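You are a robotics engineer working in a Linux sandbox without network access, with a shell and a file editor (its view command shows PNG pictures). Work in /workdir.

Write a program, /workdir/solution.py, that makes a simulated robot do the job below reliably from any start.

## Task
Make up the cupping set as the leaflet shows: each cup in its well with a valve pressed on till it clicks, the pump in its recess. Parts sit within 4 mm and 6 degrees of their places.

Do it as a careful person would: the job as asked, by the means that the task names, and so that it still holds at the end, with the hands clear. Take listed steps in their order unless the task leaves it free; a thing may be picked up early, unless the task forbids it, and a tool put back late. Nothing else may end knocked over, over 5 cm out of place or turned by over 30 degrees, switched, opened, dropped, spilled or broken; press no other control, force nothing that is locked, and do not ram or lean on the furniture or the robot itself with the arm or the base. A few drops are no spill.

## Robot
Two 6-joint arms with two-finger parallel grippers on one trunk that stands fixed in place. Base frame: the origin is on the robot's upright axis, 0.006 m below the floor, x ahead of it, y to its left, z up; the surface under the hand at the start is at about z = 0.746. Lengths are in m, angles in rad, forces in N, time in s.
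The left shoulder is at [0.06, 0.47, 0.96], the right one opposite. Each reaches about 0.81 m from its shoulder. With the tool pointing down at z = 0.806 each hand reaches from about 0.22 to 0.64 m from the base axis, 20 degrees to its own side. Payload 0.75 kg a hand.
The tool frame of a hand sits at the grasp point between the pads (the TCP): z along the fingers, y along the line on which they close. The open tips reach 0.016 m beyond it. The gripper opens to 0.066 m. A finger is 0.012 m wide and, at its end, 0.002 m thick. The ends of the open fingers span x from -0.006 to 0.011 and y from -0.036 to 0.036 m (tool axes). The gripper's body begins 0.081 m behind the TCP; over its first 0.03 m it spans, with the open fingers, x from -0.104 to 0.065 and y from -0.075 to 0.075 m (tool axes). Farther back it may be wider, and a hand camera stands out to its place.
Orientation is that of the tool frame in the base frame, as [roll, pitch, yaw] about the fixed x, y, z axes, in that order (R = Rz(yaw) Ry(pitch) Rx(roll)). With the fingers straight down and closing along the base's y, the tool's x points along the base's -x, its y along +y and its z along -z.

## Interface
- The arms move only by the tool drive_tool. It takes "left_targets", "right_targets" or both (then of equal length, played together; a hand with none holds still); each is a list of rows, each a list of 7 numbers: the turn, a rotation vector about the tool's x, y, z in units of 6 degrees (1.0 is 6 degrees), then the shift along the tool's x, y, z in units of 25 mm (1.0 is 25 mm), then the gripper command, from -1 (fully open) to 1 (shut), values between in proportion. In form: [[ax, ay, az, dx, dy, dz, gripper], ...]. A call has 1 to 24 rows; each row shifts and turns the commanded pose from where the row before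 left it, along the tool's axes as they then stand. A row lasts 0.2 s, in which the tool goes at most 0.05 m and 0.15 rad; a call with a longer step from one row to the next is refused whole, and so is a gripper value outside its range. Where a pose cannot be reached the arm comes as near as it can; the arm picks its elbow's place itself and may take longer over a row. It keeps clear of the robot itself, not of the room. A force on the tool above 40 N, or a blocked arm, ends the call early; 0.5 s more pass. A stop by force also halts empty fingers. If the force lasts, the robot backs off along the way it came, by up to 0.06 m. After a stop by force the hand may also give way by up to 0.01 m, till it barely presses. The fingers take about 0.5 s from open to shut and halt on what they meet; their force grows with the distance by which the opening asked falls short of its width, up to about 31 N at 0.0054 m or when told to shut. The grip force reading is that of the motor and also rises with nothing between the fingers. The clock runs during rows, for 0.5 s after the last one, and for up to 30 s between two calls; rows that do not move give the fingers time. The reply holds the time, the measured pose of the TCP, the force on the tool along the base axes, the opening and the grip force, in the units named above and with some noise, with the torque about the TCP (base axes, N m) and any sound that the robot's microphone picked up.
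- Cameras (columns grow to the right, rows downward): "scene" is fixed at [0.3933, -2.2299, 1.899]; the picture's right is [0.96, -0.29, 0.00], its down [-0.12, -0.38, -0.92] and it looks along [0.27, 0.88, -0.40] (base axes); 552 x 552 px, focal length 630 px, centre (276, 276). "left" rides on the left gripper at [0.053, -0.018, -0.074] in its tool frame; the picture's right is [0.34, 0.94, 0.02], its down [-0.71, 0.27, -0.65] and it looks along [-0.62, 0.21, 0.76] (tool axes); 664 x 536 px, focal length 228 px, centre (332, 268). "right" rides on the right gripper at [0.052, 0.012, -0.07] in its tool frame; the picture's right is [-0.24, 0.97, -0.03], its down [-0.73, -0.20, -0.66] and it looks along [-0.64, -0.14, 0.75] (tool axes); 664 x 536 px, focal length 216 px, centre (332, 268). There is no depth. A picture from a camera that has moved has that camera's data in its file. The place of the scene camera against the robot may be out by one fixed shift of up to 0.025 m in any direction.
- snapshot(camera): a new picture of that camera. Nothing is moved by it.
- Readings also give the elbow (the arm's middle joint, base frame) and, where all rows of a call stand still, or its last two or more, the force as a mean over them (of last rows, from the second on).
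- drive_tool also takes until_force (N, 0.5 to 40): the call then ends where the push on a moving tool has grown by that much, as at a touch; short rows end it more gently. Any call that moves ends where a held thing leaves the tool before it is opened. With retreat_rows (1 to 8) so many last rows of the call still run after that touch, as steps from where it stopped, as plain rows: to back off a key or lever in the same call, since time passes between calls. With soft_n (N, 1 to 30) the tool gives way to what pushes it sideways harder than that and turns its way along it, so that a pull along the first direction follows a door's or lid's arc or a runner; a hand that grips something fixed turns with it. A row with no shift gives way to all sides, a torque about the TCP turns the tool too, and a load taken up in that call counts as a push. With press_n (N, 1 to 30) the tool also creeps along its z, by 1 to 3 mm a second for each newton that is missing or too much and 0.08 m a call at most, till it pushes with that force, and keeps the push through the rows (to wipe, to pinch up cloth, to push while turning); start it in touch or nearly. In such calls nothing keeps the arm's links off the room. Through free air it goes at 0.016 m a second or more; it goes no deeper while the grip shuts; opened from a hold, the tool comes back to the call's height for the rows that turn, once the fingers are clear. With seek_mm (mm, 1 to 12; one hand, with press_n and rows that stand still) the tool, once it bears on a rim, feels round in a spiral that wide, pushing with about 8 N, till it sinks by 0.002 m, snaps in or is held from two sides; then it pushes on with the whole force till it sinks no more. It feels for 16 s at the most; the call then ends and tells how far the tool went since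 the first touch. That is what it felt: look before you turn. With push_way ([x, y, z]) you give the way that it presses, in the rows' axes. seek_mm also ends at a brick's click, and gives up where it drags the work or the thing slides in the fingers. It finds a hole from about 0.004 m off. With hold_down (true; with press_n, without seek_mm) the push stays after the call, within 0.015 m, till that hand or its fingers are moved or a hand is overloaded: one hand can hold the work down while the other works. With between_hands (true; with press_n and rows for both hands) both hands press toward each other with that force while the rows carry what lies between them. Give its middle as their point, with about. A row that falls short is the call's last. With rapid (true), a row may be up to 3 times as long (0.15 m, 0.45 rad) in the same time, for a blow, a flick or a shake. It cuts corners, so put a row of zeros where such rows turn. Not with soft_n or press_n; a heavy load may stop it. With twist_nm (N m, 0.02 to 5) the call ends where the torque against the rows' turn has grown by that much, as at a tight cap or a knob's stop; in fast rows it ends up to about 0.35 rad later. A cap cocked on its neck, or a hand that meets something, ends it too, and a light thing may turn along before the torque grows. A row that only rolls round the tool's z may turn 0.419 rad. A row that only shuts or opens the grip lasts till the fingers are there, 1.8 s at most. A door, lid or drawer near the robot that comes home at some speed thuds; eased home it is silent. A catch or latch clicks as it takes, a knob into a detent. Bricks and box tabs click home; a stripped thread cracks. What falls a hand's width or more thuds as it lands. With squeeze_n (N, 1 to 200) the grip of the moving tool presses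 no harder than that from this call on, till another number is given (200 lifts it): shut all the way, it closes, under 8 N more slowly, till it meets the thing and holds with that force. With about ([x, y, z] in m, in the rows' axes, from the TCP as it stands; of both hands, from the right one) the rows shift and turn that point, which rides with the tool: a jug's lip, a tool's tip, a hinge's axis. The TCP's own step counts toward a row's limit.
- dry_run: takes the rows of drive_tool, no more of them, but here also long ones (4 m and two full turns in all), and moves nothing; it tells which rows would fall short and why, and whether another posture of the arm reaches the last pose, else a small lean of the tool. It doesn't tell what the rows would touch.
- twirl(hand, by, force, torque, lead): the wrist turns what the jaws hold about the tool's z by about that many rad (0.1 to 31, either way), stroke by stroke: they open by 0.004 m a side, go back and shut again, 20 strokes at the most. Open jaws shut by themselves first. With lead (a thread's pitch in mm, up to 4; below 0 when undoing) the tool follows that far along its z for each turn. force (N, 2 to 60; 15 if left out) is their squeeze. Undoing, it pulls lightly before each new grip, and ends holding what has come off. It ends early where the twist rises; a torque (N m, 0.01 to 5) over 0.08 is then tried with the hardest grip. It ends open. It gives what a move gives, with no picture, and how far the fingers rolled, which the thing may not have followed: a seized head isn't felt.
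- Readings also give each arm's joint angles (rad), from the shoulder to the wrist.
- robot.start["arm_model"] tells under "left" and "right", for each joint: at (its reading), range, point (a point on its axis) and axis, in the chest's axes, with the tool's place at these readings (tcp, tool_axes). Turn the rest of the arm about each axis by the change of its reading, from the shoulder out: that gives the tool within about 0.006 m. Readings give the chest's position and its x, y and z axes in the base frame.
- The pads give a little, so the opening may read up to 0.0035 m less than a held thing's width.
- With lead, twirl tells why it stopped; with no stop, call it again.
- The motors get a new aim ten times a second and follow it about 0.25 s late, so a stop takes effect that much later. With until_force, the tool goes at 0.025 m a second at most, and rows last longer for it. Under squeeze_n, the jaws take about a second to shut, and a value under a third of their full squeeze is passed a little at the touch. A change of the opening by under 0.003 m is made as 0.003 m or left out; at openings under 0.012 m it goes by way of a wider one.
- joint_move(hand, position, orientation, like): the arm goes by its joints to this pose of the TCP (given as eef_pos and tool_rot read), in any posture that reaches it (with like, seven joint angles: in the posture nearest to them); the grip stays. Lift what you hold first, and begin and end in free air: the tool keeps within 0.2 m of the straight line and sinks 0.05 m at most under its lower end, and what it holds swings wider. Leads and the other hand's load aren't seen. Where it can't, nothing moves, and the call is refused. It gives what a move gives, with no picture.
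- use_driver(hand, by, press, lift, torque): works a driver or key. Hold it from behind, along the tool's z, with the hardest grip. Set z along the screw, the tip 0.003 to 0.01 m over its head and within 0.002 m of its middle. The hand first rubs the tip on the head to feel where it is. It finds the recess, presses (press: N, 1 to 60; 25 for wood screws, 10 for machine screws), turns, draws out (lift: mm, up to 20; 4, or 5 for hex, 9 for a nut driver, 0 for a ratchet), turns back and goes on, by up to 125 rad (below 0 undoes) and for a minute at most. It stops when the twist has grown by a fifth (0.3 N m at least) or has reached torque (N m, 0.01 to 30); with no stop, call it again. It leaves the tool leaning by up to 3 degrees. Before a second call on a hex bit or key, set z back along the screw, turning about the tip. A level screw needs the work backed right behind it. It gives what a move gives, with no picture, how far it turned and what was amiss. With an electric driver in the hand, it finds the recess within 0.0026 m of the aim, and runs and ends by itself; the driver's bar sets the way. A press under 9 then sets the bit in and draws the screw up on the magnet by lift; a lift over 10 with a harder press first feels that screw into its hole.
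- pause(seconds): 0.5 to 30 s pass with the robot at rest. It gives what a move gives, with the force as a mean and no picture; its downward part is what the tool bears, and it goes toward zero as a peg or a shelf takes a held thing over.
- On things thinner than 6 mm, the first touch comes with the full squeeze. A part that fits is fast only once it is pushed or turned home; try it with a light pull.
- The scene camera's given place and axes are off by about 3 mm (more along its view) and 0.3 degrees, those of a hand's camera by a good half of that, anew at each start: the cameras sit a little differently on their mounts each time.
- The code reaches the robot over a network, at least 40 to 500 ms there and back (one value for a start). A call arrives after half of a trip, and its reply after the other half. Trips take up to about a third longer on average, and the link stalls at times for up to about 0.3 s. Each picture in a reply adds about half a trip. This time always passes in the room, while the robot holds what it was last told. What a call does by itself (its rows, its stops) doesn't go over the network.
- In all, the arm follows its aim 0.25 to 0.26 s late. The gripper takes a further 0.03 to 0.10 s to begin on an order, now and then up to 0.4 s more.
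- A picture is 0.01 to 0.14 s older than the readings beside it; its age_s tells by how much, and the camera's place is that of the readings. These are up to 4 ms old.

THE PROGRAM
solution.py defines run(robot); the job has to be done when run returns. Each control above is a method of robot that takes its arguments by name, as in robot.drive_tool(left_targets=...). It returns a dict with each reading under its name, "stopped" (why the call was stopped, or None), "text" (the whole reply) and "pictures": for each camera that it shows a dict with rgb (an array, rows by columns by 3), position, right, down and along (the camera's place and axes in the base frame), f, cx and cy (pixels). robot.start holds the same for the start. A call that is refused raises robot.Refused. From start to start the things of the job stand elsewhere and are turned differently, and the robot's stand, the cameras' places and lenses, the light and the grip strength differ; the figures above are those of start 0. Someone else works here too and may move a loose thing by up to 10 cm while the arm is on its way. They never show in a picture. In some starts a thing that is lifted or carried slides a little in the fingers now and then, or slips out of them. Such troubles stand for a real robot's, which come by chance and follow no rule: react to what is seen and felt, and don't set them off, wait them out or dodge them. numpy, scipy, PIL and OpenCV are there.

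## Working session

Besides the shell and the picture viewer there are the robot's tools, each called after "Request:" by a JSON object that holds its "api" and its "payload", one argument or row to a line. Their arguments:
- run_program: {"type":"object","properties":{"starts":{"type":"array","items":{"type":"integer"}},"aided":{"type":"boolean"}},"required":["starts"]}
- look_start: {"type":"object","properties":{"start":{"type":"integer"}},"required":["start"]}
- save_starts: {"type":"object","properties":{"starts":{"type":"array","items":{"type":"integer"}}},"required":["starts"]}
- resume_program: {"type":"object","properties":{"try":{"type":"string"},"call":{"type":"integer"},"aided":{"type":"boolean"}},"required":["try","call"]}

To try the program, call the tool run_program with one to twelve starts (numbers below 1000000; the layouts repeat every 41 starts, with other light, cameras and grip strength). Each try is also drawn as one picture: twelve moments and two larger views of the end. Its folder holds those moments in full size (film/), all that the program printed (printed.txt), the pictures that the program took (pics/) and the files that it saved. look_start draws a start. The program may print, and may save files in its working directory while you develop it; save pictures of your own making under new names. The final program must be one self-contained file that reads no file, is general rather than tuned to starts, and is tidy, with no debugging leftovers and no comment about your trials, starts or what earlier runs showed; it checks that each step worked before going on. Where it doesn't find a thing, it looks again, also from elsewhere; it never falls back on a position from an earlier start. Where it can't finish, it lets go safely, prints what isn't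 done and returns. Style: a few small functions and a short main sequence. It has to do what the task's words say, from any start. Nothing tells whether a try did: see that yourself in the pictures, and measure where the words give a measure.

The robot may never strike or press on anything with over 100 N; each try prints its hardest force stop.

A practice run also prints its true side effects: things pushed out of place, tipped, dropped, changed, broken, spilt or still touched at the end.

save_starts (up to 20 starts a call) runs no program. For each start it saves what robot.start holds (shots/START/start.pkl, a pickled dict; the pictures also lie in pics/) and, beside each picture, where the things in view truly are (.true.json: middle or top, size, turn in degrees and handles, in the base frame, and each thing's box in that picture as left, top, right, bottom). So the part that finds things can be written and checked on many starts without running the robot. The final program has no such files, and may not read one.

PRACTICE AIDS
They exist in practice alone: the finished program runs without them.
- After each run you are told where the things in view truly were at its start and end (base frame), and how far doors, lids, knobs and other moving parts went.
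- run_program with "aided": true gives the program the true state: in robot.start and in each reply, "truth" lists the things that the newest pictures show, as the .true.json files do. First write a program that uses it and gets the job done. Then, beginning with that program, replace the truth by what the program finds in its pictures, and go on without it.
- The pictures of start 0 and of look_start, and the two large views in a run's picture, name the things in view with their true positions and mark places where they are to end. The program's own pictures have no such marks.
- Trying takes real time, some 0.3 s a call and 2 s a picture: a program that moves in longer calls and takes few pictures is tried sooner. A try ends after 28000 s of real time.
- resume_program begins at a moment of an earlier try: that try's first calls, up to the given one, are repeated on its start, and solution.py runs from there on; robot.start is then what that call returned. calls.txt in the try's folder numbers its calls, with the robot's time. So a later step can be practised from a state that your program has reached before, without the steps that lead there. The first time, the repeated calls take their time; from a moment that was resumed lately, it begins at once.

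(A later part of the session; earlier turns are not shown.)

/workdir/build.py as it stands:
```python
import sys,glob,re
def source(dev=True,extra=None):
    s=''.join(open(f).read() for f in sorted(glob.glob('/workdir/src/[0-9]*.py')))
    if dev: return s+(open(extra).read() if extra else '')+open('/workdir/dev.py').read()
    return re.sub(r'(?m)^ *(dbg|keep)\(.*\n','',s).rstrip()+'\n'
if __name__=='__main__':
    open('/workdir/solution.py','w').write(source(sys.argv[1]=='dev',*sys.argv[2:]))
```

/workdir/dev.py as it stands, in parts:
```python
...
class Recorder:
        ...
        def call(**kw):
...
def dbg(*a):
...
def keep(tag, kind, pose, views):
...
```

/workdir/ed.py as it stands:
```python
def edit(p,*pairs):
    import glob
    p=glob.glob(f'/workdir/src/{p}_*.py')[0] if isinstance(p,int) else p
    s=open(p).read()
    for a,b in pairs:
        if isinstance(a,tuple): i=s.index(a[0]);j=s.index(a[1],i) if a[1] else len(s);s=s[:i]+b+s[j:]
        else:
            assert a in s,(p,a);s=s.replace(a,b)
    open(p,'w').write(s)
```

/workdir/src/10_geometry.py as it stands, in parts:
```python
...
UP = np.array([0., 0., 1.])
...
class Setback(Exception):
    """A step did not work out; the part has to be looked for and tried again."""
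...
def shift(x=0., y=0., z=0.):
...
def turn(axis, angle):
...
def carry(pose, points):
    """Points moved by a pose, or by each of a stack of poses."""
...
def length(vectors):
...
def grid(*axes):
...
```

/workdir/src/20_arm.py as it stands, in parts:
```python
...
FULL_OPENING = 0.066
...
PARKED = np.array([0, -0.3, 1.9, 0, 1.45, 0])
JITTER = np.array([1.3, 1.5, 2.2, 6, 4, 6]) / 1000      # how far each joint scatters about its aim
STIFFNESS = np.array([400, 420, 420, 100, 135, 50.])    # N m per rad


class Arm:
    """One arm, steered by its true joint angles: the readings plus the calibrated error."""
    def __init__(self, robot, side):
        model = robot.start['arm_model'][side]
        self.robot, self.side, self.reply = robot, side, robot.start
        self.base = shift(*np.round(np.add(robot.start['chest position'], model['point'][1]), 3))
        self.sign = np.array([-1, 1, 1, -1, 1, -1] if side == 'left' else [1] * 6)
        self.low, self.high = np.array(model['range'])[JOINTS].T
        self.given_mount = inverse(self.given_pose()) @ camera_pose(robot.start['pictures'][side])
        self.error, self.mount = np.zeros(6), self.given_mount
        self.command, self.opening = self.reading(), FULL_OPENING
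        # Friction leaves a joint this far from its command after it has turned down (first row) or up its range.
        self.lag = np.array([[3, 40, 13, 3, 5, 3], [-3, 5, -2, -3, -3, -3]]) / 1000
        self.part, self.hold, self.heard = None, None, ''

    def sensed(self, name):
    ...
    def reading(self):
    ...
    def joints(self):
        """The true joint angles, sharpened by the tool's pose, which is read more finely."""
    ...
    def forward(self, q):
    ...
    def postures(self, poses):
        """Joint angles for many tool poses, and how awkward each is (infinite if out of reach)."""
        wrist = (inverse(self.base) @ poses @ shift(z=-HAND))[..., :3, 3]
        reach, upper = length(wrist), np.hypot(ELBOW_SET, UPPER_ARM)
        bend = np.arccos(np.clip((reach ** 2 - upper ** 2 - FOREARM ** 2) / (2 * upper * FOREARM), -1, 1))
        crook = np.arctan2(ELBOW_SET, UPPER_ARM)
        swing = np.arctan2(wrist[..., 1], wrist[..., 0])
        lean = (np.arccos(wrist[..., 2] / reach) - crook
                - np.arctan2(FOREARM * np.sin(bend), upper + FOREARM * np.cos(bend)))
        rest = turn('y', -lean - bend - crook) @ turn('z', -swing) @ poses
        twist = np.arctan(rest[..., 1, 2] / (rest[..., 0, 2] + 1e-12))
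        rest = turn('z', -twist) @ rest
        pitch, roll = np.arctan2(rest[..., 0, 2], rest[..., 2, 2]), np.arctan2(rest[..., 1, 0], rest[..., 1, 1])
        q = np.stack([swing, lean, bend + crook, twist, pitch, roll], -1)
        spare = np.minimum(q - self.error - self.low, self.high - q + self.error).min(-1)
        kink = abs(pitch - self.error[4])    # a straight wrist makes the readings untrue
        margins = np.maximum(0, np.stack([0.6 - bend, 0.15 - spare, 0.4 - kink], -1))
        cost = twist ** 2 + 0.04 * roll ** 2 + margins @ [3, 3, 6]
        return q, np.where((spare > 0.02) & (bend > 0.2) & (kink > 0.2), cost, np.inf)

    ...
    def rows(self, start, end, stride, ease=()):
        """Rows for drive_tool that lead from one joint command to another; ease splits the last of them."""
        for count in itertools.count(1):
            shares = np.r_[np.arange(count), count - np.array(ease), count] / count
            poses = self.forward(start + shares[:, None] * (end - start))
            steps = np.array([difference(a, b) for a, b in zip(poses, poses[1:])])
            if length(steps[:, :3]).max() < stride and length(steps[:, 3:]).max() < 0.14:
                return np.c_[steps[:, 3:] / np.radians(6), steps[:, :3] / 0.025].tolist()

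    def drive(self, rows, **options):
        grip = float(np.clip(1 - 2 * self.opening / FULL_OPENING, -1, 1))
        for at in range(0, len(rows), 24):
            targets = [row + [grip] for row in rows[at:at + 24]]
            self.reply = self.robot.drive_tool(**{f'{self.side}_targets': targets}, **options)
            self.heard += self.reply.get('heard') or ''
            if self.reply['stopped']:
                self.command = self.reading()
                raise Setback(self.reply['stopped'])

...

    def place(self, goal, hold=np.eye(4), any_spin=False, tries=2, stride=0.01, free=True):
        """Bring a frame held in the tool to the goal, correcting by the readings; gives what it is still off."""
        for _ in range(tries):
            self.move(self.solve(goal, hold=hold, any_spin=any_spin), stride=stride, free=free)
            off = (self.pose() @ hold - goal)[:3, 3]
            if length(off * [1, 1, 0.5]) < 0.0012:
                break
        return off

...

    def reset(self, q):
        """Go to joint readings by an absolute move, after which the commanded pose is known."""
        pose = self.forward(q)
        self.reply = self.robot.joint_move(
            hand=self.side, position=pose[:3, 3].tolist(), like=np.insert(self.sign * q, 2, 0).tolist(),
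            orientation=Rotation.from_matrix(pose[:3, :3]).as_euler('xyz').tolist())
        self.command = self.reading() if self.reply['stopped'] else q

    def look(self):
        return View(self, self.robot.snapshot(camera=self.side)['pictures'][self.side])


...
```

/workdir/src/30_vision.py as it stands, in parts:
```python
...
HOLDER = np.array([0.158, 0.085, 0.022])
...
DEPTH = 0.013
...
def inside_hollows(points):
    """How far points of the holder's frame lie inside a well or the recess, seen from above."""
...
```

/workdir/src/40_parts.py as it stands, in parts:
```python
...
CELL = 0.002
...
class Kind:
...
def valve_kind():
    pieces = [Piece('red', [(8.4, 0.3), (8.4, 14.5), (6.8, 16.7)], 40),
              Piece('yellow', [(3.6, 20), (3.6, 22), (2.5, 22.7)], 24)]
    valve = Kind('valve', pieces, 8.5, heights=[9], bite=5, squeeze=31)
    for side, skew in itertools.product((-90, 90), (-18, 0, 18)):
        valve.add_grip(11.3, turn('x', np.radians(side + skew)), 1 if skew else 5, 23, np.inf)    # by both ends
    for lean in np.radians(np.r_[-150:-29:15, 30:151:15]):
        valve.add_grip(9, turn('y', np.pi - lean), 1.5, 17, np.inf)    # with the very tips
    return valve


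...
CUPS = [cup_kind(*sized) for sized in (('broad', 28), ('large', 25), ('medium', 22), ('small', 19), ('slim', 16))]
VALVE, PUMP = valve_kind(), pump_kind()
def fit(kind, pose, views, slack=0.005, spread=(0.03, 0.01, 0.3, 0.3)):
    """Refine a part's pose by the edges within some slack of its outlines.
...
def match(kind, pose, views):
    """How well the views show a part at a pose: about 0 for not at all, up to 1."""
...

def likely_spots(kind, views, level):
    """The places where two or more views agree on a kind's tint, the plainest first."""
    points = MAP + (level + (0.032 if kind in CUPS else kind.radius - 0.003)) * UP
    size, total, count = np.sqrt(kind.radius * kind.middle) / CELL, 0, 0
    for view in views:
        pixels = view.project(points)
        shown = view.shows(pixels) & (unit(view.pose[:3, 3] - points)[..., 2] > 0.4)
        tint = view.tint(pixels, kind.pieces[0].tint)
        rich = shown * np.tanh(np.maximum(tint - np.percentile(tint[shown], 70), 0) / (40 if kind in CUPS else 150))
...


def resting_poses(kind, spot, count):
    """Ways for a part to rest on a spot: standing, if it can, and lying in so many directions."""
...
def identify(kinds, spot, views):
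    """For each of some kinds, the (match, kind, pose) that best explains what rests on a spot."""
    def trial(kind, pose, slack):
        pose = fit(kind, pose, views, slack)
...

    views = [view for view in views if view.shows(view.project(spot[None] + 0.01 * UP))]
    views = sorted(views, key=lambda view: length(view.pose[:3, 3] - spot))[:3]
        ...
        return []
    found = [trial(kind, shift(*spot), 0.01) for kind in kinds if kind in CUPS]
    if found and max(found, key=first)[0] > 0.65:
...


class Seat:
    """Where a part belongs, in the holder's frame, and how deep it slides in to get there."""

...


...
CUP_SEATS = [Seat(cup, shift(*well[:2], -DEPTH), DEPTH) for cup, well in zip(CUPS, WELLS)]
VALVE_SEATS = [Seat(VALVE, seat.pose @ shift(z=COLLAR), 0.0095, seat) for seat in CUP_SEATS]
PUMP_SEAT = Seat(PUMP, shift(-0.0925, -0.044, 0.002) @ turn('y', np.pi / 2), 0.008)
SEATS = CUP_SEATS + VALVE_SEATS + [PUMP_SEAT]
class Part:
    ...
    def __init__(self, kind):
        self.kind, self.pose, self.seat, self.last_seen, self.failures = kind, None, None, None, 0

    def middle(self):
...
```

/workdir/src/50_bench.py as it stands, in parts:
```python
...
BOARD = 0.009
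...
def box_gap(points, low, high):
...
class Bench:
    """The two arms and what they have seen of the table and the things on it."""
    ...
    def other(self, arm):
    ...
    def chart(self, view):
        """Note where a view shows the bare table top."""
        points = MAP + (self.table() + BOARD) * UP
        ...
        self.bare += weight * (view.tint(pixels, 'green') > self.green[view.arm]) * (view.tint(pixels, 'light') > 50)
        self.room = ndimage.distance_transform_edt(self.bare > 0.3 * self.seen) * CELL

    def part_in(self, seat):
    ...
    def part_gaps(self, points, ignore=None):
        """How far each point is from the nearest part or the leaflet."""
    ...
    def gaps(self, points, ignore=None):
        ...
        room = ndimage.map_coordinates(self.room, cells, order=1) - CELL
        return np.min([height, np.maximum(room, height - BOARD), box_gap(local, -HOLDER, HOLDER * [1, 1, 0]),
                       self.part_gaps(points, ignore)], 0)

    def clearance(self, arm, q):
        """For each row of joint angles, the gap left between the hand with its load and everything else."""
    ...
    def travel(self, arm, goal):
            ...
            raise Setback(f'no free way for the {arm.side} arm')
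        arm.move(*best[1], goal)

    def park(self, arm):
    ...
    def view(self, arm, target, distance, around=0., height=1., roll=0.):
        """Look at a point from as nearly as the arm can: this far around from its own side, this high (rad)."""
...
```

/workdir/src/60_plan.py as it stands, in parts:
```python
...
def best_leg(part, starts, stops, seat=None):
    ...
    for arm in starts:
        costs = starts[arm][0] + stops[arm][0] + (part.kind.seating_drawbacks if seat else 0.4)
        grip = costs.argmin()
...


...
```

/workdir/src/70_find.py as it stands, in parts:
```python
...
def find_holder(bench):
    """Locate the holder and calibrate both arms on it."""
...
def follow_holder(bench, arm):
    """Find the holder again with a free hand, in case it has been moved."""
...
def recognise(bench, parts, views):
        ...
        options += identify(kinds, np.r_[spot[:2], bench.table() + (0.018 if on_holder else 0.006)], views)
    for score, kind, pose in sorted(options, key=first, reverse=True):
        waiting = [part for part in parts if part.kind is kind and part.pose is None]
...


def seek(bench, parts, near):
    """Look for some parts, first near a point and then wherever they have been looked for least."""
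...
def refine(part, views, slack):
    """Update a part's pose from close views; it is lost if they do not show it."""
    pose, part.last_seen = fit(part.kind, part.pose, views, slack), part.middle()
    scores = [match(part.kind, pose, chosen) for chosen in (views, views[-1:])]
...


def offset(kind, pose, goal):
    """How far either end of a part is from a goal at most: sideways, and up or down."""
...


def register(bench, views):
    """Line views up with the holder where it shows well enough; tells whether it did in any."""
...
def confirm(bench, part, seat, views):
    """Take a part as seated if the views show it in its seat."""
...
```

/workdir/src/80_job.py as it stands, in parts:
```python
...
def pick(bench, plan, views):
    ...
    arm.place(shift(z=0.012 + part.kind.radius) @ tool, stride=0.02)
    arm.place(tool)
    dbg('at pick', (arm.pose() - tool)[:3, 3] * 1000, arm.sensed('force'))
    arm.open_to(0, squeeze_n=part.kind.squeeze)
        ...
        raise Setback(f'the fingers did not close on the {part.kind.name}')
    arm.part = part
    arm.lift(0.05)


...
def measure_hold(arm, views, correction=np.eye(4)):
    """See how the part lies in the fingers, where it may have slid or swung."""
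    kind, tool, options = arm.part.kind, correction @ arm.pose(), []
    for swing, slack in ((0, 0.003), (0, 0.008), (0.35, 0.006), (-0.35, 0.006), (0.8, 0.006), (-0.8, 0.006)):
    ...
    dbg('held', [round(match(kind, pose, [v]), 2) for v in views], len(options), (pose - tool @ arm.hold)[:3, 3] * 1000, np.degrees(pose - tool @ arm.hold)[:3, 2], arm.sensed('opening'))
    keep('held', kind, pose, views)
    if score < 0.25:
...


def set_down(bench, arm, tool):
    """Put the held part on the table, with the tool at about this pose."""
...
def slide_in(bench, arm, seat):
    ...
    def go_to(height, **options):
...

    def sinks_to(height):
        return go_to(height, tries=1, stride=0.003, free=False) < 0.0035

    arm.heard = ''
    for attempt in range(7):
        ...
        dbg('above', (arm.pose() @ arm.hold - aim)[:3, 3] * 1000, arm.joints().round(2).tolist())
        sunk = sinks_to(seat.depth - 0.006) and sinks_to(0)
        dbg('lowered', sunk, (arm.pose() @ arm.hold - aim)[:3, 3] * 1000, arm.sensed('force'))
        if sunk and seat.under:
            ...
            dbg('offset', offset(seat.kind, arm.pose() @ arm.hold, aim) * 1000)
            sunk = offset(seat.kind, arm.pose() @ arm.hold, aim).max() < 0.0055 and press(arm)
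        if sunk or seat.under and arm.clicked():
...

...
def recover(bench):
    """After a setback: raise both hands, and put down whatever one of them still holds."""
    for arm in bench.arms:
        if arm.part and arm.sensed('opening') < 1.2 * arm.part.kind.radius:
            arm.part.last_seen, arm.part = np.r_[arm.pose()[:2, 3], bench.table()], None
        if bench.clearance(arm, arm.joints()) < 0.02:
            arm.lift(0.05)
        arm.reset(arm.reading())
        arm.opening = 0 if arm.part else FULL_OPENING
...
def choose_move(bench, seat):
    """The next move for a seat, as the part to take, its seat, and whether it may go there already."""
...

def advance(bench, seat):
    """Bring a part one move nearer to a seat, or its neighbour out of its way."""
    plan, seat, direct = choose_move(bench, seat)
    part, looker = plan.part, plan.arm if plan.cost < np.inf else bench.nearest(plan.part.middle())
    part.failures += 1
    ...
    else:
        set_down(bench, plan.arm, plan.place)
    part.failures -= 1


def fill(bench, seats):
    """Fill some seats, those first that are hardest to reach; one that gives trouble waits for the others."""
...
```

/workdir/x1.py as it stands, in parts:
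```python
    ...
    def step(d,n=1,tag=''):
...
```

View /tmp/m.png

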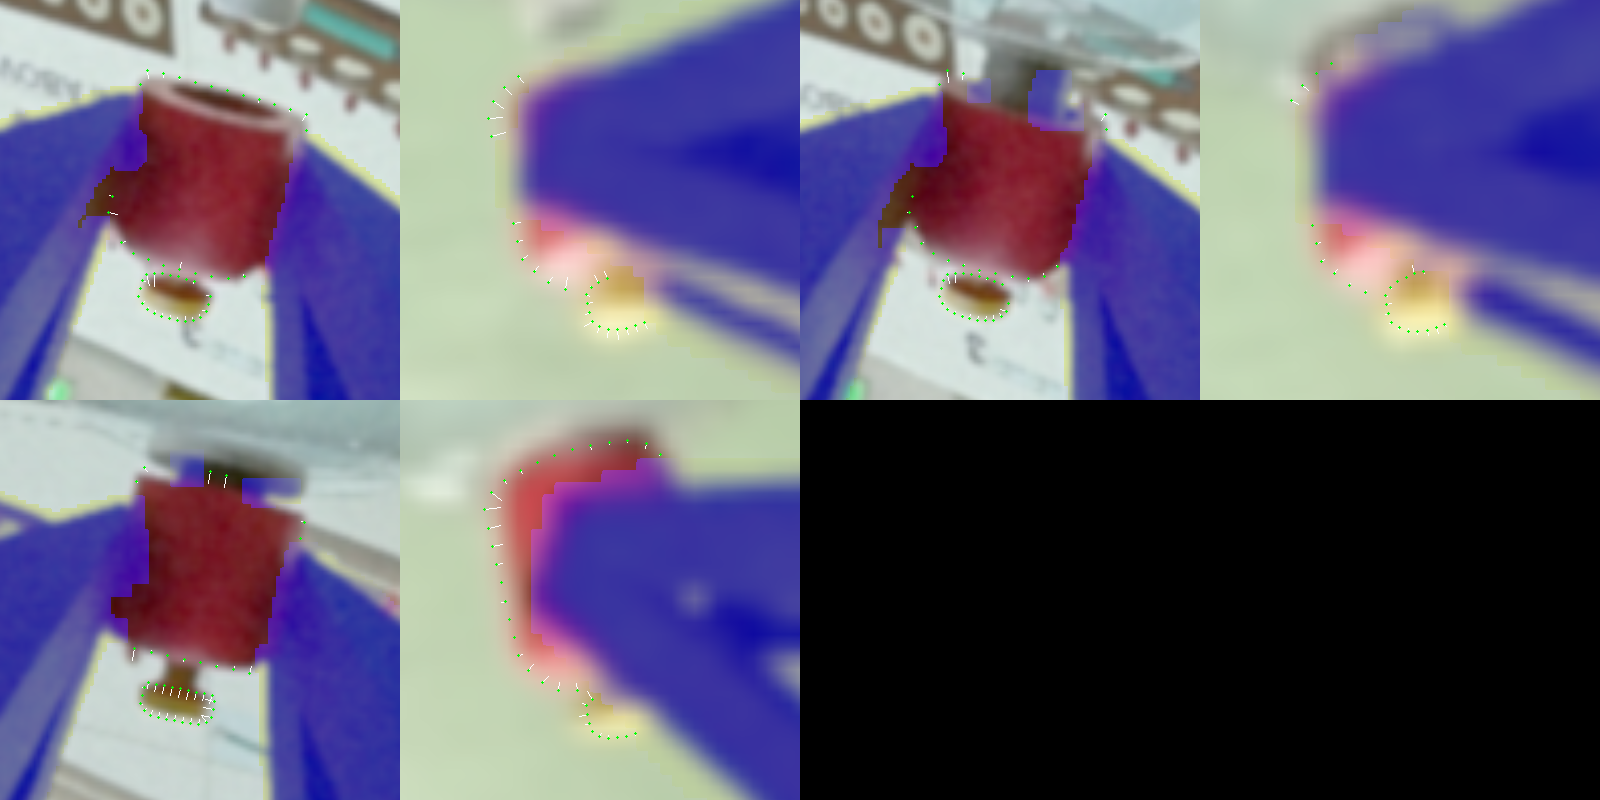

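```bash
cd /workdir && for r in 013_start29 013_start13; do grep -A4 -E "PLAN the valve.*final 0.017 tilts \[-" runs/$r/notes.txt | grep -E "refine|at pick|held" | cut -c1-130; done
```

```text
[233] refine valve [0.96, 0.95] [ 0. -0.1 -0.9] [-0.48, -0.88, -0.01] | true [0, 1, 2] T90
[236] at pick [ 0.2 0.6 -2.1] [ 0.7 -2.5 3.5]
[241] held [(0.82)] 1 [ 3.8 -1.8 2.2] [-7.8 1.5 -0.5] 0.0159 | true [3, -2, 3] T1
[310] refine valve [0.95, 0.96] [ 0.2 -0.1 -0.2] [0.87, -0.48, 0.09] | true [0, 1, 2] T90
[313] at pick [ 0.4 0.3 -0. ] [-2.2 1.9 0.5]
[318] held [(0.9)] 1 [ 4.1 -2.7 0.8] [-5.6 2. -0.3] 0.0159 | true [2, -1, 2] T5
[432] refine valve [0.95, 0.98] [ 0.3 0. -0.5] [0.99, 0.04, 0.09] | true [0, 1, 1] T90
[435] at pick [-0.7 0.3 -1. ] [ 3.1 -4.6 -1.7]
[440] held [(0.86)] 1 [-0.2 0.1 0.5] [-1.8 -0.4 -0. ] 0.0159 | true [-1, 0, 0] T5
[537] refine valve [0.95, 0.95] [-0.2 0.1 0.1] [-0.88, 0.47, 0.02] | true [-1, 1, 0] T90
[540] at pick [-2.6 -2.7 0.6] [-1.8 4.3 1.1]
[545] held [(0.94)] 1 [ 4.5 -1.4 -0.6] [-1.2 -0.8 -0. ] 0.0156 | true [2, 0, 1] T7
[235] refine valve [0.93, 0.88] [ 0.1 0.1 -0.2] [0.85, 0.52, 0.07] | true [-1, -1, 2] T90
[239] at pick [-0.2 0.5 0.7] [-2.2 -1. 1.4]
[244] held [(0.87)] 1 [0.8 0.8 0.1] [ 1. 1. -0.] 0.0159 | true [-1, -1, 3] T4
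[278] refine valve [0.95, 0.95] [ 0.3 0.1 -0.8] [0.85, -0.52, 0.05] | true [-1, -1, 2] T90
[280] at pick [1.1 0.5 0.5] [1.1 0.4 0.9]
[285] held [(0.82)] 1 [-0.2 -0.1 -1.9] [ 0.4 0.4 -0. ] 0.0159 | true [-1, -1, 2] T3
[317] refine valve [0.96, 0.95] [ 0. 0. -0.] [-0.27, 0.96, 0.06] | true [-2, -1, 2] T90
[320] at pick [-0.2 0.4 -0.3] [-1.3 0.3 4. ]
[325] held [(0.85)] 1 [-0.6 -0.1 -0.8] [-1. -0.9 -0. ] 0.0159 | true [-2, -2, 3] T4
```

```bash
cd /workdir && cat > e_.py <<'E'
from ed import edit
edit(20,
("""        self.lag = np.array([[3, 40, 13, 3, 5, 3], [-3, 5, -2, -3, -3, -3]]) / 1000
        self.part, self.hold, self.heard = None, None, ''
""","""        self.lag, self.heard = LAG.copy(), ''
        self.part, self.hold, self.span = None, None, 0.    # what it holds, its pose in the tool, and the opening on it
"""),
("        # Friction leaves a joint this far from its command after it has turned down (first row) or up its range.\n",""),
("N m per rad\n","""N m per rad
# Friction leaves a joint about this far from its command after it has turned down (first row) or up its range.
LAG = np.array([[3, 45, 13, 3, 5, 3], [-3, 5, -2, -3, -3, -3]]) / 1000
"""),
("np.stack([0.6 - bend, 0.15 - spare, 0.4 - kink], -1)","np.stack([0.6 - bend, bend - 2.2, 0.15 - spare, 0.4 - kink], -1)"),
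("[3, 3, 6]","[3, 3, 3, 6]"),("(bend > 0.2) &","(bend > 0.2) & (bend < 2.5) &"),
("        for count in itertools.count(1):","        for count in itertools.count(1 + int(abs(end - start).max() / 0.15)):"),
(("    def drive(","    def place("),'''    def call(self, control, **arguments):
        try:
            self.reply = control(**arguments)
        except self.robot.Refused as refusal:
            raise Setback(str(refusal)) from None
        self.heard += self.reply.get('heard') or ''
        if self.reply['stopped']:
            self.command = self.reading()
            raise Setback(self.reply['stopped'])

    def drive(self, rows, **options):
        grip = float(np.clip(1 - 2 * self.opening / FULL_OPENING, -1, 1))
        for at in range(0, len(rows), 24):
            targets = [row + [grip] for row in rows[at:at + 24]]
            self.call(self.robot.drive_tool, **{f'{self.side}_targets': targets}, **options)

    def move(self, goal, stride=0.035, free=True):
        """Go to joint angles, each joint commanded beyond its aim by what its friction holds it back.

        A move through free air also teaches how much that is.
        """
        here = self.joints()
        moving, rising = abs(goal - here) > 0.5 * JITTER, (goal > here).astype(int)
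        lead = -self.error - self.lag[rising, range(6)]
        taut, end = (np.clip(np.where(moving, q + lead, self.command), self.low + 0.003, self.high - 0.003)
                     for q in (here, goal))
        tighten = self.rows(self.command, taut, 0.045)
        if taut[4] * end[4] > 0:
            self.drive(tighten + self.rows(taut, end, stride, (0.45, 0.15)) + [[0] * 6])
        else:    # rows may stall where the wrist is straight
            self.drive(tighten)
            self.jump(end)
        self.command, surprise = end, free * moving * (self.joints() - goal)
        if abs(goal[4]) < 0.5:
            surprise[[3, 5]] = (surprise[3] + surprise[5]) / 2
        if abs(surprise).max() > 0.08:
            raise Setback(f'the {self.side} arm fell short of its aim')
        self.lag[rising, range(6)] += 0.9 * surprise - 0.65 * np.clip(surprise, -1.5 * JITTER, 1.5 * JITTER)
        self.lag = np.clip(self.lag, LAG - 0.03, LAG + 0.03)

'''),
(("    def reset(","    def look("),'''    def jump(self, q):
        """Go to joint readings by an absolute move, after which the commanded pose is known."""
        pose = self.forward(q)
        self.call(self.robot.joint_move, hand=self.side, position=pose[:3, 3].tolist(),
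                  orientation=Rotation.from_matrix(pose[:3, :3]).as_euler('xyz').tolist(),
                  like=np.insert(self.sign * q, 2, 0).tolist())
        self.command = q

'''))
edit(40,
("(8.4, 14.5), (6.8, 16.7)","(8.4, 14.4), (6.6, 17)"),("[(3.6, 20), (3.6, 22), (2.5, 22.7)]","[(3.5, 20.2), (3.5, 22.2), (2.8, 22.8)]"),("heights=[9]","heights=[10]"),
("def likely_spots(",'''def best_fit(kind, guesses, views, *limits):
    """The (match, pose) of the best fit from some guesses. The pump is also tried farther along its length."""
    options = []
    for guess, slide in itertools.product(guesses, np.arange(-3, 4) * 0.012 if kind is PUMP else [0]):
        pose = fit(kind, guess @ shift(z=slide), views, *limits)
        options.append((match(kind, pose, views) - abs(slide) / 2, pose))
    return max(options, key=first)


def likely_spots('''),
(("    def trial(","    views = [view for view in views if view.shows"),'''    def trial(kind, guesses, slack):
        return *best_fit(kind, guesses, views, slack), kind

'''),
("the (match, kind, pose) that","the (match, pose, kind) that"),
(("    found = [trial(kind, shift(*spot)","class Seat"),'''    found = [trial(kind, [shift(*spot)], 0.01) for kind in kinds if kind in CUPS]
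    if found and max(found, key=first)[0] > 0.65:
        return found
    found += [trial(kind, resting_poses(kind, spot, 24 if kind is PUMP else 10), min(0.003 + 0.12 * kind.height, 0.018))
              for kind in kinds[::2]]
    return [trial(kind, [max(found, key=first)[1]], 0.005) for kind in kinds]


'''),
("        self.kind, self.pose, self.seat, self.last_seen, self.failures = kind, None, None, None, 0\n","        self.kind, self.pose, self.seat, self.last_seen = kind, None, None, None\n        self.failures, self.moves = 0, 0\n"))
edit(50,
("        self.room = ndimage.distance_transform_edt(self.bare > 0.3 * self.seen) * CELL\n",
"""        steps = np.arange(-13, 14) * CELL
        tile = (abs(grid(steps, steps) @ self.holder[:2, :2]).max(1) < 0.018).reshape(27, 27).astype(np.uint8)
        covered = cv2.morphologyEx(np.uint8(self.bare <= 0.3 * self.seen), cv2.MORPH_OPEN, tile)
        self.room = ndimage.distance_transform_edt(covered == 0) * CELL
"""),
('"""Note where a view shows the bare table top."""','"""Note where a view shows the table top; what covers it and is larger than a valve counts as a board."""'),
("""        return np.min([height, np.maximum(room, height - BOARD), box_gap(local, -HOLDER, HOLDER * [1, 1, 0]),
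                       self.part_gaps(points, ignore)], 0)
""","""        to_holder = box_gap(local, -HOLDER, HOLDER * [1, 1, 0])
        near = to_holder < 0.005
        to_holder[near] = np.maximum(to_holder[near], np.minimum(inside_hollows(local[near]), local[near][:, 2] + DEPTH))
        return np.min([height, np.maximum(room, height - BOARD), to_holder, self.part_gaps(points, ignore)], 0)
"""),
("        arm.move(*best[1], goal)\n","        for q in best[1] + [goal]:\n            arm.move(q)\n"))
edit(60,("if seat else 0.4)","if seat else 0.5 + 0.5 * part.moves ** 2)"))
edit(70,
("    for score, kind, pose in sorted(","""    options += [(*best_fit(VALVE, [bench.holder @ seat.pose], views, 0.004), VALVE) for seat in VALVE_SEATS
                if VALVE in kinds and bench.part_in(seat.under) and not bench.part_in(seat)]
    for score, pose, kind in sorted("""),
(("    pose, part.last_seen = fit(","def offset("),'''    kind, part.last_seen = part.kind, part.middle()
    score, pose = best_fit(kind, [part.pose], views, slack)
    dbg('refine', kind.name, round(score, 2), round(match(kind, pose, views[-1:]), 2), (pose - part.pose)[:3, 3] * 1000, pose[:3, 2].round(2).tolist())
    keep('refine', kind, pose, views)
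    part.pose = pose if score > 0.5 and match(kind, pose, views[-1:]) > 0.35 else None
    if part.pose is None:
        raise Setback(f'the {kind.name} is not where it was expected')
    heading, tilt = np.arctan2(pose[1, 2], pose[0, 2]), np.arccos(pose[2, 2])
    for at_rest in (0, np.pi / 2) if kind is VALVE else (0,):
        if abs(tilt - at_rest) < (0.17 if kind is VALVE else 0.11):
            guess = shift(*part.middle()) @ turn('z', heading) @ turn('y', at_rest) @ shift(z=-kind.middle)
            part.pose = fit(kind, guess, views, 0.002, (0.01, 0.01, 1e-4, 1e-4))


'''))
edit(80,
("    arm.part = part\n","    arm.part, arm.span = part, float(arm.sensed('opening'))\n"),
("    arm.place(tool)\n","    arm.place(tool, tries=3)\n"),
("arm.sensed('opening') < 1.2 * arm.part.kind.radius","arm.sensed('opening') < 0.5 * arm.span"),
("arm.reset(","arm.jump("),
(("    kind, tool, options = arm.part.kind","    keep('held'"),'''    kind, tool = arm.part.kind, correction @ arm.pose()
    unturned = best_fit(kind, [tool @ arm.hold], views, 0.004, (0.003, 0.003, 1e-4, 1e-4))
    swung = tool @ shift(*kind.pinch) @ turn('y', np.linspace(-0.8, 0.8, 7)) @ shift(*-kind.pinch) @ arm.hold
    turned = best_fit(kind, swung, views, 0.007, (0.006, 0.006, 0.3, 1e-4))
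    score, pose = turned if turned[0] > unturned[0] + 0.12 / len(views) else unturned
    dbg('held', [round(match(kind, pose, [v]), 2) for v in views], round(unturned[0], 2), round(turned[0], 2), (pose - tool @ arm.hold)[:3, 3] * 1000, np.degrees(turned[1] - tool @ arm.hold)[:3, 2], 'TURNED' * (pose is turned[1]))
'''),
(("    def sinks_to(","    arm.heard = ''"),'''    def sinks_to(height, play=0.0035):
        return go_to(height, tries=1, stride=0.003, free=False) < play

'''),
("and sinks_to(0)\n","and sinks_to(0, 0.0065 if seat.under else 0.004)\n"),
(".max() < 0.0055 and press",".max() < 0.0065 and press"),
("        set_down(bench, plan.arm, plan.place)\n","        set_down(bench, plan.arm, plan.place)\n        part.moves += 1\n"),
("    plan, seat, direct = choose_move(bench, seat)\n","    if any(arm.part for arm in bench.arms):\n        raise Setback('a hand is still full')\n    plan, seat, direct = choose_move(bench, seat)\n"),
("def fill(",'''def attempt(bench, step, *arguments):
    """Take a step and tell whether it worked; if it did not, get ready for another."""
    try:
        step(bench, *arguments)
        return True
    except Setback as setback:
        print(f'Setback: {setback}.')
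        dbg('SETBACK', setback)
    for _ in range(3):
        with contextlib.suppress(Setback):
            recover(bench)
            break
        dbg('SETBACK in recover')
    return False


def fill('''),
(("        try:\n            advance(bench, seat)",None),'''        setbacks[seat] += not attempt(bench, advance, seat)


def survey(bench):
    """Find the holder, then the valves and the pump, then the cups, looking first beside the holder's ends."""
    for arm in bench.arms:
        arm.jump(PARKED)
    find_holder(bench)
    for part in bench.parts:
        part.last_seen = carry(bench.holder, [-0.32 if part.kind in CUPS else 0.33, 0, 0])
    for parts in (bench.parts[len(CUPS):], bench.parts[:len(CUPS)]):
        seek(bench, parts, parts[0].last_seen)


def inspect(bench):
    """Look the whole set over; a part that does not show in its seat counts as loose again."""
    views = []
    for arm in bench.arms:
        bench.park(bench.other(arm))
        views.append(bench.view(arm, bench.holder[:3, 3] + 0.02 * UP, 0.22, 0, 1))
    if not register(bench, views):
        follow_holder(bench, bench.arms[1])
        raise Setback('the holder is not where it was')
    for seat in reversed(SEATS):
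        capped = any(bench.part_in(above) for above in VALVE_SEATS if above.under is seat)
        if bench.part_in(seat) and not capped:
            with contextlib.suppress(Setback):
                confirm(bench, bench.part_in(seat), seat, views)


def withdraw(bench):
    for arm in bench.arms:
        bench.park(arm)


def run(robot):
    bench = Bench(robot)
    if any(attempt(bench, survey) for _ in range(3)):
        for _ in range(3):
            for seats in (CUP_SEATS, VALVE_SEATS, [PUMP_SEAT]):
                fill(bench, seats)
            if any(attempt(bench, inspect) for _ in range(3)) and all(map(bench.part_in, SEATS)):
                break
        any(attempt(bench, withdraw) for _ in range(3))
    undone = [seat.name for seat in SEATS if not bench.part_in(seat)]
    print('Not in place: ' + ', '.join(undone) + '.' if undone else 'The set is made up.')
'''),
("        if bench.clearance(arm, arm.joints()) < 0.02:","        if bench.holder is not None and bench.clearance(arm, arm.joints()) < 0.02:"))
E
python3 e_.py; python3 build.py dev; python3 -c "import solution"
```

```text
(no output)
```

Request:
{"api": "run_program", "payload": {
  "starts": [13,0,10,21],
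  "aided": true
}}

```text
start 13: the program ran to its end; ended at 3768 s after 1843 calls; force stops 0; side effects: none; picture: runs/014_start13/film.png
truly, at the start (base frame, m): cupping holder middle [0.52, 0.037, 0.758], turned -80.0 degrees; broad vacuum cup middle [0.476, 0.296, 0.788], turned 9.0 degrees; large vacuum cup middle [0.397, 0.331, 0.788], turned -80.0 degrees; medium vacuum cup middle [0.456, 0.424, 0.788], turned -1.0 degrees; small vacuum cup middle [0.412, 0.248, 0.788], turned -80.0 degrees; slim vacuum cup middle [0.474, 0.355, 0.788], turned -72.0 degrees; hand pump middle [0.593, -0.283, 0.771], turned -77.0 degrees; red valve middle [0.549, -0.434, 0.755], turned -165.0 degrees; red valve middle [0.596, -0.123, 0.755], turned 106.0 degrees; red valve middle [0.516, -0.292, 0.764], turned -28.0 degrees; red valve middle [0.543, -0.356, 0.764], turned 30.0 degrees; red valve middle [0.629, -0.418, 0.755], turned -14.0 degrees; vacuum cup board middle [0.442, 0.337, 0.751], turned -80.0 degrees; valve board middle [0.566, -0.274, 0.751], turned -81.0 degrees
truly, at the end (base frame, m): cupping holder middle [0.52, 0.037, 0.758], turned -80.0 degrees; broad vacuum cup middle [0.54, 0.158, 0.787], turned -1.0 degrees; large vacuum cup middle [0.553, 0.088, 0.787], turned -97.0 degrees; medium vacuum cup middle [0.562, 0.026, 0.787], turned 114.0 degrees; small vacuum cup middle [0.573, -0.03, 0.787], turned 106.0 degrees; slim vacuum cup middle [0.58, -0.081, 0.787], turned -155.0 degrees; hand pump middle [0.477, 0.028, 0.77], turned -81.0 degrees; red valve middle [0.416, -0.423, 0.755], turned 95.0 degrees; red valve middle [0.58, -0.081, 0.821], turned -13.0 degrees; red valve middle [0.3, 0.338, 0.755], turned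 60.0 degrees; red valve middle [0.419, -0.265, 0.755], turned -62.0 degrees; vacuum cup board middle [0.442, 0.337, 0.751], turned -80.0 degrees; valve board middle [0.566, -0.274, 0.751], turned -81.0 degrees
othing moved.
REFUSED joint_move it found no way there; nothing moved
Setback: it found no way there; nothing moved.
REFUSED joint_move it found no way there; nothing moved
Setback: it found no way there; nothing moved.
Setback: stopped in row 7 (right hand): the held thing left the tool; the commanded pose is now the measured one.
REFUSED joint_move it found no way there; nothing moved
Setback: it found no way there; nothing moved.
REFUSED joint_move it found no way there; nothing moved
Setback: it found no way there; nothing moved.
REFUSED joint_move it found no way there; nothing moved
Setback: it found no way there; nothing moved.
REFUSED joint_move it found no way there; nothing moved
Setback: it found no way there; nothing moved.
Setback: the pump is not in place.
REFUSED joint_move it found no way there; nothing moved
Setback: it found no way there; nothing moved.
REFUSED joint_move it found no way there; nothing moved
Setback: it found no way there; nothing moved.
REFUSED joint_move it found no way there; nothing moved
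Setback: it found no way there; nothing moved.
REFUSED joint_move it found no way there; nothing moved
Setback: it found no way there; nothing moved.
REFUSED joint_move it found no way there; nothing moved
Setback: it found no way there; nothing moved.
REFUSED joint_move it found no way there; nothing moved
Setback: it found no way there; nothing moved.
REFUSED joint_move it found no way there; nothing moved
Setback: it found no way there; nothing moved.
REFUSED joint_move it found no way there; nothing moved
Setback: it found no way there; nothing moved.
Setback: there is no way to grip the pump.
Setback: there is no way to grip the pump.
Setback: there is no way to grip the pump.
Setback: there is no way to grip the pump.
Setback: there is no way to grip the pump.
REFUSED joint_move it found no way there; nothing moved
Setback: it found no way there; nothing moved.
REFUSED joint_move it found no way there; nothing moved
Setback: it found no way there; nothing moved.
REFUSED joint_move it found no way there; nothing moved
Setback: it found no way there; nothing moved.
Setback: there is no way to grip the pump.
Setback: there is no way to grip the pump.
Setback: there is no way to grip the pump.
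Setback: there is no way to grip the pump.
Setback: there is no way to grip the pump.
Not in place: the valve on the broad cup, the valve on the large cup, the valve on the medium cup, the valve on the small cup, the pump.
cpu 331 calls 1844

start 0: the program ran to its end; ended at 4028 s after 1890 calls; force stops 3, the hardest at 44 N; side effects: vac slim on the floor; vac broad valve on the floor; vac slim valve is still touched; picture: runs/014_start0/film.png
truly, at the start (base frame, m): cupping holder middle [0.522, 0.124, 0.757], turned -81.0 degrees; broad vacuum cup middle [0.513, 0.43, 0.787], turned -23.0 degrees; large vacuum cup middle [0.41, 0.428, 0.787], turned -81.0 degrees; medium vacuum cup middle [0.458, 0.524, 0.787], turned 158.0 degrees; small vacuum cup middle [0.487, 0.337, 0.787], turned -116.0 degrees; slim vacuum cup middle [0.323, 0.453, 0.761], turned -100.0 degrees; hand pump middle [0.596, -0.209, 0.77], turned -74.0 degrees; red valve middle [0.487, -0.103, 0.766], turned 99.0 degrees; red valve middle [0.493, -0.33, 0.754], turned -179.0 degrees; red valve middle [0.46, -0.246, 0.754], turned 152.0 degrees; red valve middle [0.535, -0.276, 0.763], turned 171.0 degrees; red valve middle [0.554, -0.362, 0.754], turned 134.0 degrees; vacuum cup board middle [0.455, 0.433, 0.75], turned -81.0 degrees; valve board middle [0.549, -0.19, 0.75], turned -81.0 degrees
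truly, at the end (base frame, m): cupping holder middle [0.523, 0.125, 0.757], turned -81.0 degrees; broad vacuum cup middle [0.544, 0.243, 0.786], turned -40.0 degrees; large vacuum cup middle [0.555, 0.177, 0.786], turned -117.0 degrees; medium vacuum cup middle [0.566, 0.112, 0.786], turned 116.0 degrees; small vacuum cup middle [0.573, 0.058, 0.786], turned -6.0 degrees; slim vacuum cup middle [0.321, 0.163, 0.022], turned 77.0 degrees; hand pump middle [0.48, 0.116, 0.769], turned -81.0 degrees; red valve middle [0.566, 0.112, 0.82], turned 138.0 degrees; red valve middle [0.573, 0.058, 0.82], turned 73.0 degrees; red valve middle [0.555, 0.177, 0.82], turned 26.0 degrees; red valve middle [0.343, 0.477, 1.064], turned -6.0 degrees; vacuum cup board middle [0.455, 0.433, 0.75], turned -81.0 degrees
 there; nothing moved.
REFUSED joint_move it found no way there; nothing moved
Setback: it found no way there; nothing moved.
REFUSED joint_move it found no way there; nothing moved
Setback: it found no way there; nothing moved.
REFUSED joint_move it found no way there; nothing moved
Setback: it found no way there; nothing moved.
REFUSED joint_move it found no way there; nothing moved
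Setback: it found no way there; nothing moved.
REFUSED joint_move it found no way there; nothing moved
Setback: it found no way there; nothing moved.
REFUSED joint_move it found no way there; nothing moved
Setback: it found no way there; nothing moved.
REFUSED joint_move it found no way there; nothing moved
Setback: it found no way there; nothing moved.
REFUSED joint_move it found no way there; nothing moved
Setback: it found no way there; nothing moved.
REFUSED joint_move it found no way there; nothing moved
Setback: it found no way there; nothing moved.
Setback: the valve on the slim cup does not go in.
Setback: a hand is still full.
Setback: the valve is not where it was expected.
REFUSED joint_move it found no way there; nothing moved
Setback: it found no way there; nothing moved.
Setback: the valve on the slim cup does not go in.
REFUSED joint_move it found no way there; nothing moved
REFUSED joint_move it found no way there; nothing moved
REFUSED joint_move it found no way there; nothing moved
Setback: a hand is still full.
REFUSED joint_move it found no way there; nothing moved
REFUSED joint_move it found no way there; nothing moved
REFUSED joint_move it found no way there; nothing moved
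Setback: a hand is still full.
REFUSED joint_move it found no way there; nothing moved
REFUSED joint_move it found no way there; nothing moved
REFUSED joint_move it found no way there; nothing moved
Setback: a hand is still full.
REFUSED joint_move it found no way there; nothing moved
REFUSED joint_move it found no way there; nothing moved
REFUSED joint_move it found no way there; nothing moved
Setback: a hand is still full.
REFUSED joint_move it found no way there; nothing moved
REFUSED joint_move it found no way there; nothing moved
REFUSED joint_move it found no way there; nothing moved
Setback: a hand is still full.
REFUSED joint_move it found no way there; nothing moved
REFUSED joint_move it found no way there; nothing moved
REFUSED joint_move it found no way there; nothing moved
Not in place: the slim cup, the valve on the broad cup, the valve on the slim cup.
cpu 204 calls 1891

start 10: the program ran to its end; ended at 2215 s after 1383 calls; force stops 0; side effects: vac slim valve on the floor; vac broad valve is still touched; picture: runs/014_start10/film.png
truly, at the start (base frame, m): cupping holder middle [0.549, -0.066, 0.749], turned -93.0 degrees; broad vacuum cup middle [0.589, 0.201, 0.779], turned 17.0 degrees; large vacuum cup middle [0.502, 0.254, 0.779], turned -91.0 degrees; medium vacuum cup middle [0.599, 0.284, 0.779], turned 108.0 degrees; small vacuum cup middle [0.478, 0.354, 0.779], turned 170.0 degrees; slim vacuum cup middle [0.534, 0.331, 0.779], turned -119.0 degrees; hand pump middle [0.541, -0.393, 0.762], turned 90.0 degrees; red valve middle [0.42, -0.467, 0.746], turned -178.0 degrees; red valve middle [0.468, -0.329, 0.758], turned 87.0 degrees; red valve middle [0.481, -0.435, 0.755], turned -19.0 degrees; red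 valve middle [0.541, -0.234, 0.746], turned -85.0 degrees; valve board middle [0.514, -0.379, 0.742], turned -93.0 degrees; vacuum cup board middle [0.547, 0.251, 0.742], turned -91.0 degrees
truly, at the end (base frame, m): cupping holder middle [0.549, -0.066, 0.749], turned -93.0 degrees; broad vacuum cup middle [0.595, 0.047, 0.778], turned -14.0 degrees; large vacuum cup middle [0.592, -0.021, 0.778], turned -109.0 degrees; medium vacuum cup middle [0.589, -0.086, 0.778], turned 54.0 degrees; small vacuum cup middle [0.585, -0.144, 0.778], turned 107.0 degrees; slim vacuum cup middle [0.583, -0.195, 0.778], turned 174.0 degrees; hand pump middle [0.339, -0.259, 0.753], turned 61.0 degrees; red valve middle [0.195, -0.004, 0.811], turned 177.0 degrees; red valve middle [0.592, -0.021, 0.812], turned 109.0 degrees; red valve middle [0.417, 0.176, 0.746], turned -121.0 degrees; red valve middle [0.373, -0.339, 0.746], turned -60.0 degrees; vacuum cup board middle [0.547, 0.251, 0.742], turned -91.0 degrees
t_move it found no way there; nothing moved
Setback: a hand is still full.
REFUSED joint_move it found no way there; nothing moved
REFUSED joint_move it found no way there; nothing moved
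REFUSED joint_move it found no way there; nothing moved
Setback: the right arm fell short of its aim.
Setback: the right arm fell short of its aim.
Setback: the right arm fell short of its aim.
Setback: a hand is still full.
Setback: a hand is still full.
Setback: a hand is still full.
Setback: a hand is still full.
Setback: a hand is still full.
Setback: a hand is still full.
Setback: a hand is still full.
Setback: a hand is still full.
Setback: a hand is still full.
Setback: a hand is still full.
Setback: a hand is still full.
Setback: a hand is still full.
Setback: a hand is still full.
Setback: a hand is still full.
Setback: a hand is still full.
Setback: a hand is still full.
Setback: a hand is still full.
Setback: a hand is still full.
Setback: a hand is still full.
Setback: a hand is still full.
Setback: a hand is still full.
Setback: a hand is still full.
Setback: a hand is still full.
Setback: a hand is still full.
Setback: a hand is still full.
Setback: the right arm fell short of its aim.
Setback: the right arm fell short of its aim.
Setback: the right arm fell short of its aim.
Setback: a hand is still full.
Setback: a hand is still full.
Setback: a hand is still full.
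Setback: a hand is still full.
Setback: a hand is still full.
Setback: a hand is still full.
Setback: a hand is still full.
Setback: a hand is still full.
Setback: a hand is still full.
Setback: a hand is still full.
Setback: a hand is still full.
Setback: a hand is still full.
Setback: a hand is still full.
Setback: a hand is still full.
Setback: a hand is still full.
Setback: a hand is still full.
Setback: a hand is still full.
Setback: a hand is still full.
Setback: a hand is still full.
Setback: a hand is still full.
Setback: a hand is still full.
Setback: a hand is still full.
Setback: a hand is still full.
Setback: a hand is still full.
Setback: a hand is still full.
Setback: the right arm fell short of its aim.
Setback: the right arm fell short of its aim.
Setback: the right arm fell short of its aim.
Setback: the right arm fell short of its aim.
Setback: the right arm fell short of its aim.
Setback: the right arm fell short of its aim.
Not in place: the valve on the broad cup, the valve on the medium cup, the valve on the small cup, the valve on the slim cup, the pump.
cpu 111 calls 1384

start 21: the program ran to its end; ended at 6159 s after 2862 calls; force stops 0; side effects: vac medium valve on the floor; picture: runs/014_start21/film.png
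truly, at the start (base frame, m): cupping holder middle [0.429, 0.39, 0.746], turned -55.0 degrees; broad vacuum cup middle [0.296, 0.598, 0.776], turned 36.0 degrees; large vacuum cup middle [0.199, 0.606, 0.776], turned -50.0 degrees; medium vacuum cup middle [0.216, 0.694, 0.776], turned -73.0 degrees; small vacuum cup middle [0.252, 0.542, 0.776], turned -49.0 degrees; slim vacuum cup middle [0.151, 0.682, 0.776], turned 150.0 degrees; hand pump middle [0.603, 0.119, 0.759], turned -58.0 degrees; vacuum cup board middle [0.232, 0.633, 0.74], turned -49.0 degrees
truly, at the end (base frame, m): cupping holder middle [0.429, 0.39, 0.746], turned -55.0 degrees; broad vacuum cup middle [0.396, 0.507, 0.775], turned 14.0 degrees; large vacuum cup middle [0.437, 0.449, 0.775], turned -126.0 degrees; medium vacuum cup middle [0.473, 0.398, 0.775], turned -140.0 degrees; small vacuum cup middle [0.504, 0.351, 0.775], turned -114.0 degrees; slim vacuum cup middle [0.534, 0.309, 0.775], turned 63.0 degrees; hand pump middle [0.395, 0.363, 0.758], turned -54.0 degrees; red valve middle [0.437, 0.449, 0.809], turned -49.0 degrees; red valve middle [0.534, 0.309, 0.809], turned -156.0 degrees; red valve middle [0.263, 0.177, 0.003], turned -148.0 degrees; red valve middle [0.387, 0.221, 0.743], turned -119.0 degrees; red valve middle [0.396, 0.507, 0.809], turned -53.0 degrees; vacuum cup board middle [0.232, 0.633, 0.74], turned -49.0 degrees
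till full.
REFUSED joint_move it found no way there; nothing moved
REFUSED joint_move it found no way there; nothing moved
REFUSED joint_move it found no way there; nothing moved
Setback: a hand is still full.
REFUSED joint_move it found no way there; nothing moved
REFUSED joint_move it found no way there; nothing moved
REFUSED joint_move it found no way there; nothing moved
Setback: a hand is still full.
REFUSED joint_move it found no way there; nothing moved
REFUSED joint_move it found no way there; nothing moved
REFUSED joint_move it found no way there; nothing moved
Setback: a hand is still full.
REFUSED joint_move it found no way there; nothing moved
REFUSED joint_move it found no way there; nothing moved
REFUSED joint_move it found no way there; nothing moved
Setback: a hand is still full.
REFUSED joint_move it found no way there; nothing moved
REFUSED joint_move it found no way there; nothing moved
REFUSED joint_move it found no way there; nothing moved
Setback: it found no way there; nothing moved.
REFUSED joint_move it found no way there; nothing moved
Setback: it found no way there; nothing moved.
REFUSED joint_move it found no way there; nothing moved
Setback: it found no way there; nothing moved.
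REFUSED joint_move it found no way there; nothing moved
Setback: it found no way there; nothing moved.
REFUSED joint_move it found no way there; nothing moved
Setback: it found no way there; nothing moved.
REFUSED joint_move it found no way there; nothing moved
Setback: it found no way there; nothing moved.
REFUSED joint_move it found no way there; nothing moved
Setback: it found no way there; nothing moved.
REFUSED joint_move it found no way there; nothing moved
Setback: it found no way there; nothing moved.
REFUSED joint_move it found no way there; nothing moved
Setback: it found no way there; nothing moved.
REFUSED joint_move it found no way there; nothing moved
Setback: it found no way there; nothing moved.
REFUSED joint_move it found no way there; nothing moved
Setback: it found no way there; nothing moved.
REFUSED joint_move it found no way there; nothing moved
Setback: it found no way there; nothing moved.
REFUSED joint_move it found no way there; nothing moved
Setback: it found no way there; nothing moved.
Setback: the valve is not where it was expected.
REFUSED joint_move it found no way there; nothing moved
Setback: it found no way there; nothing moved.
Not in place: the valve on the medium cup, the valve on the small cup.
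cpu 420 calls 2863
```

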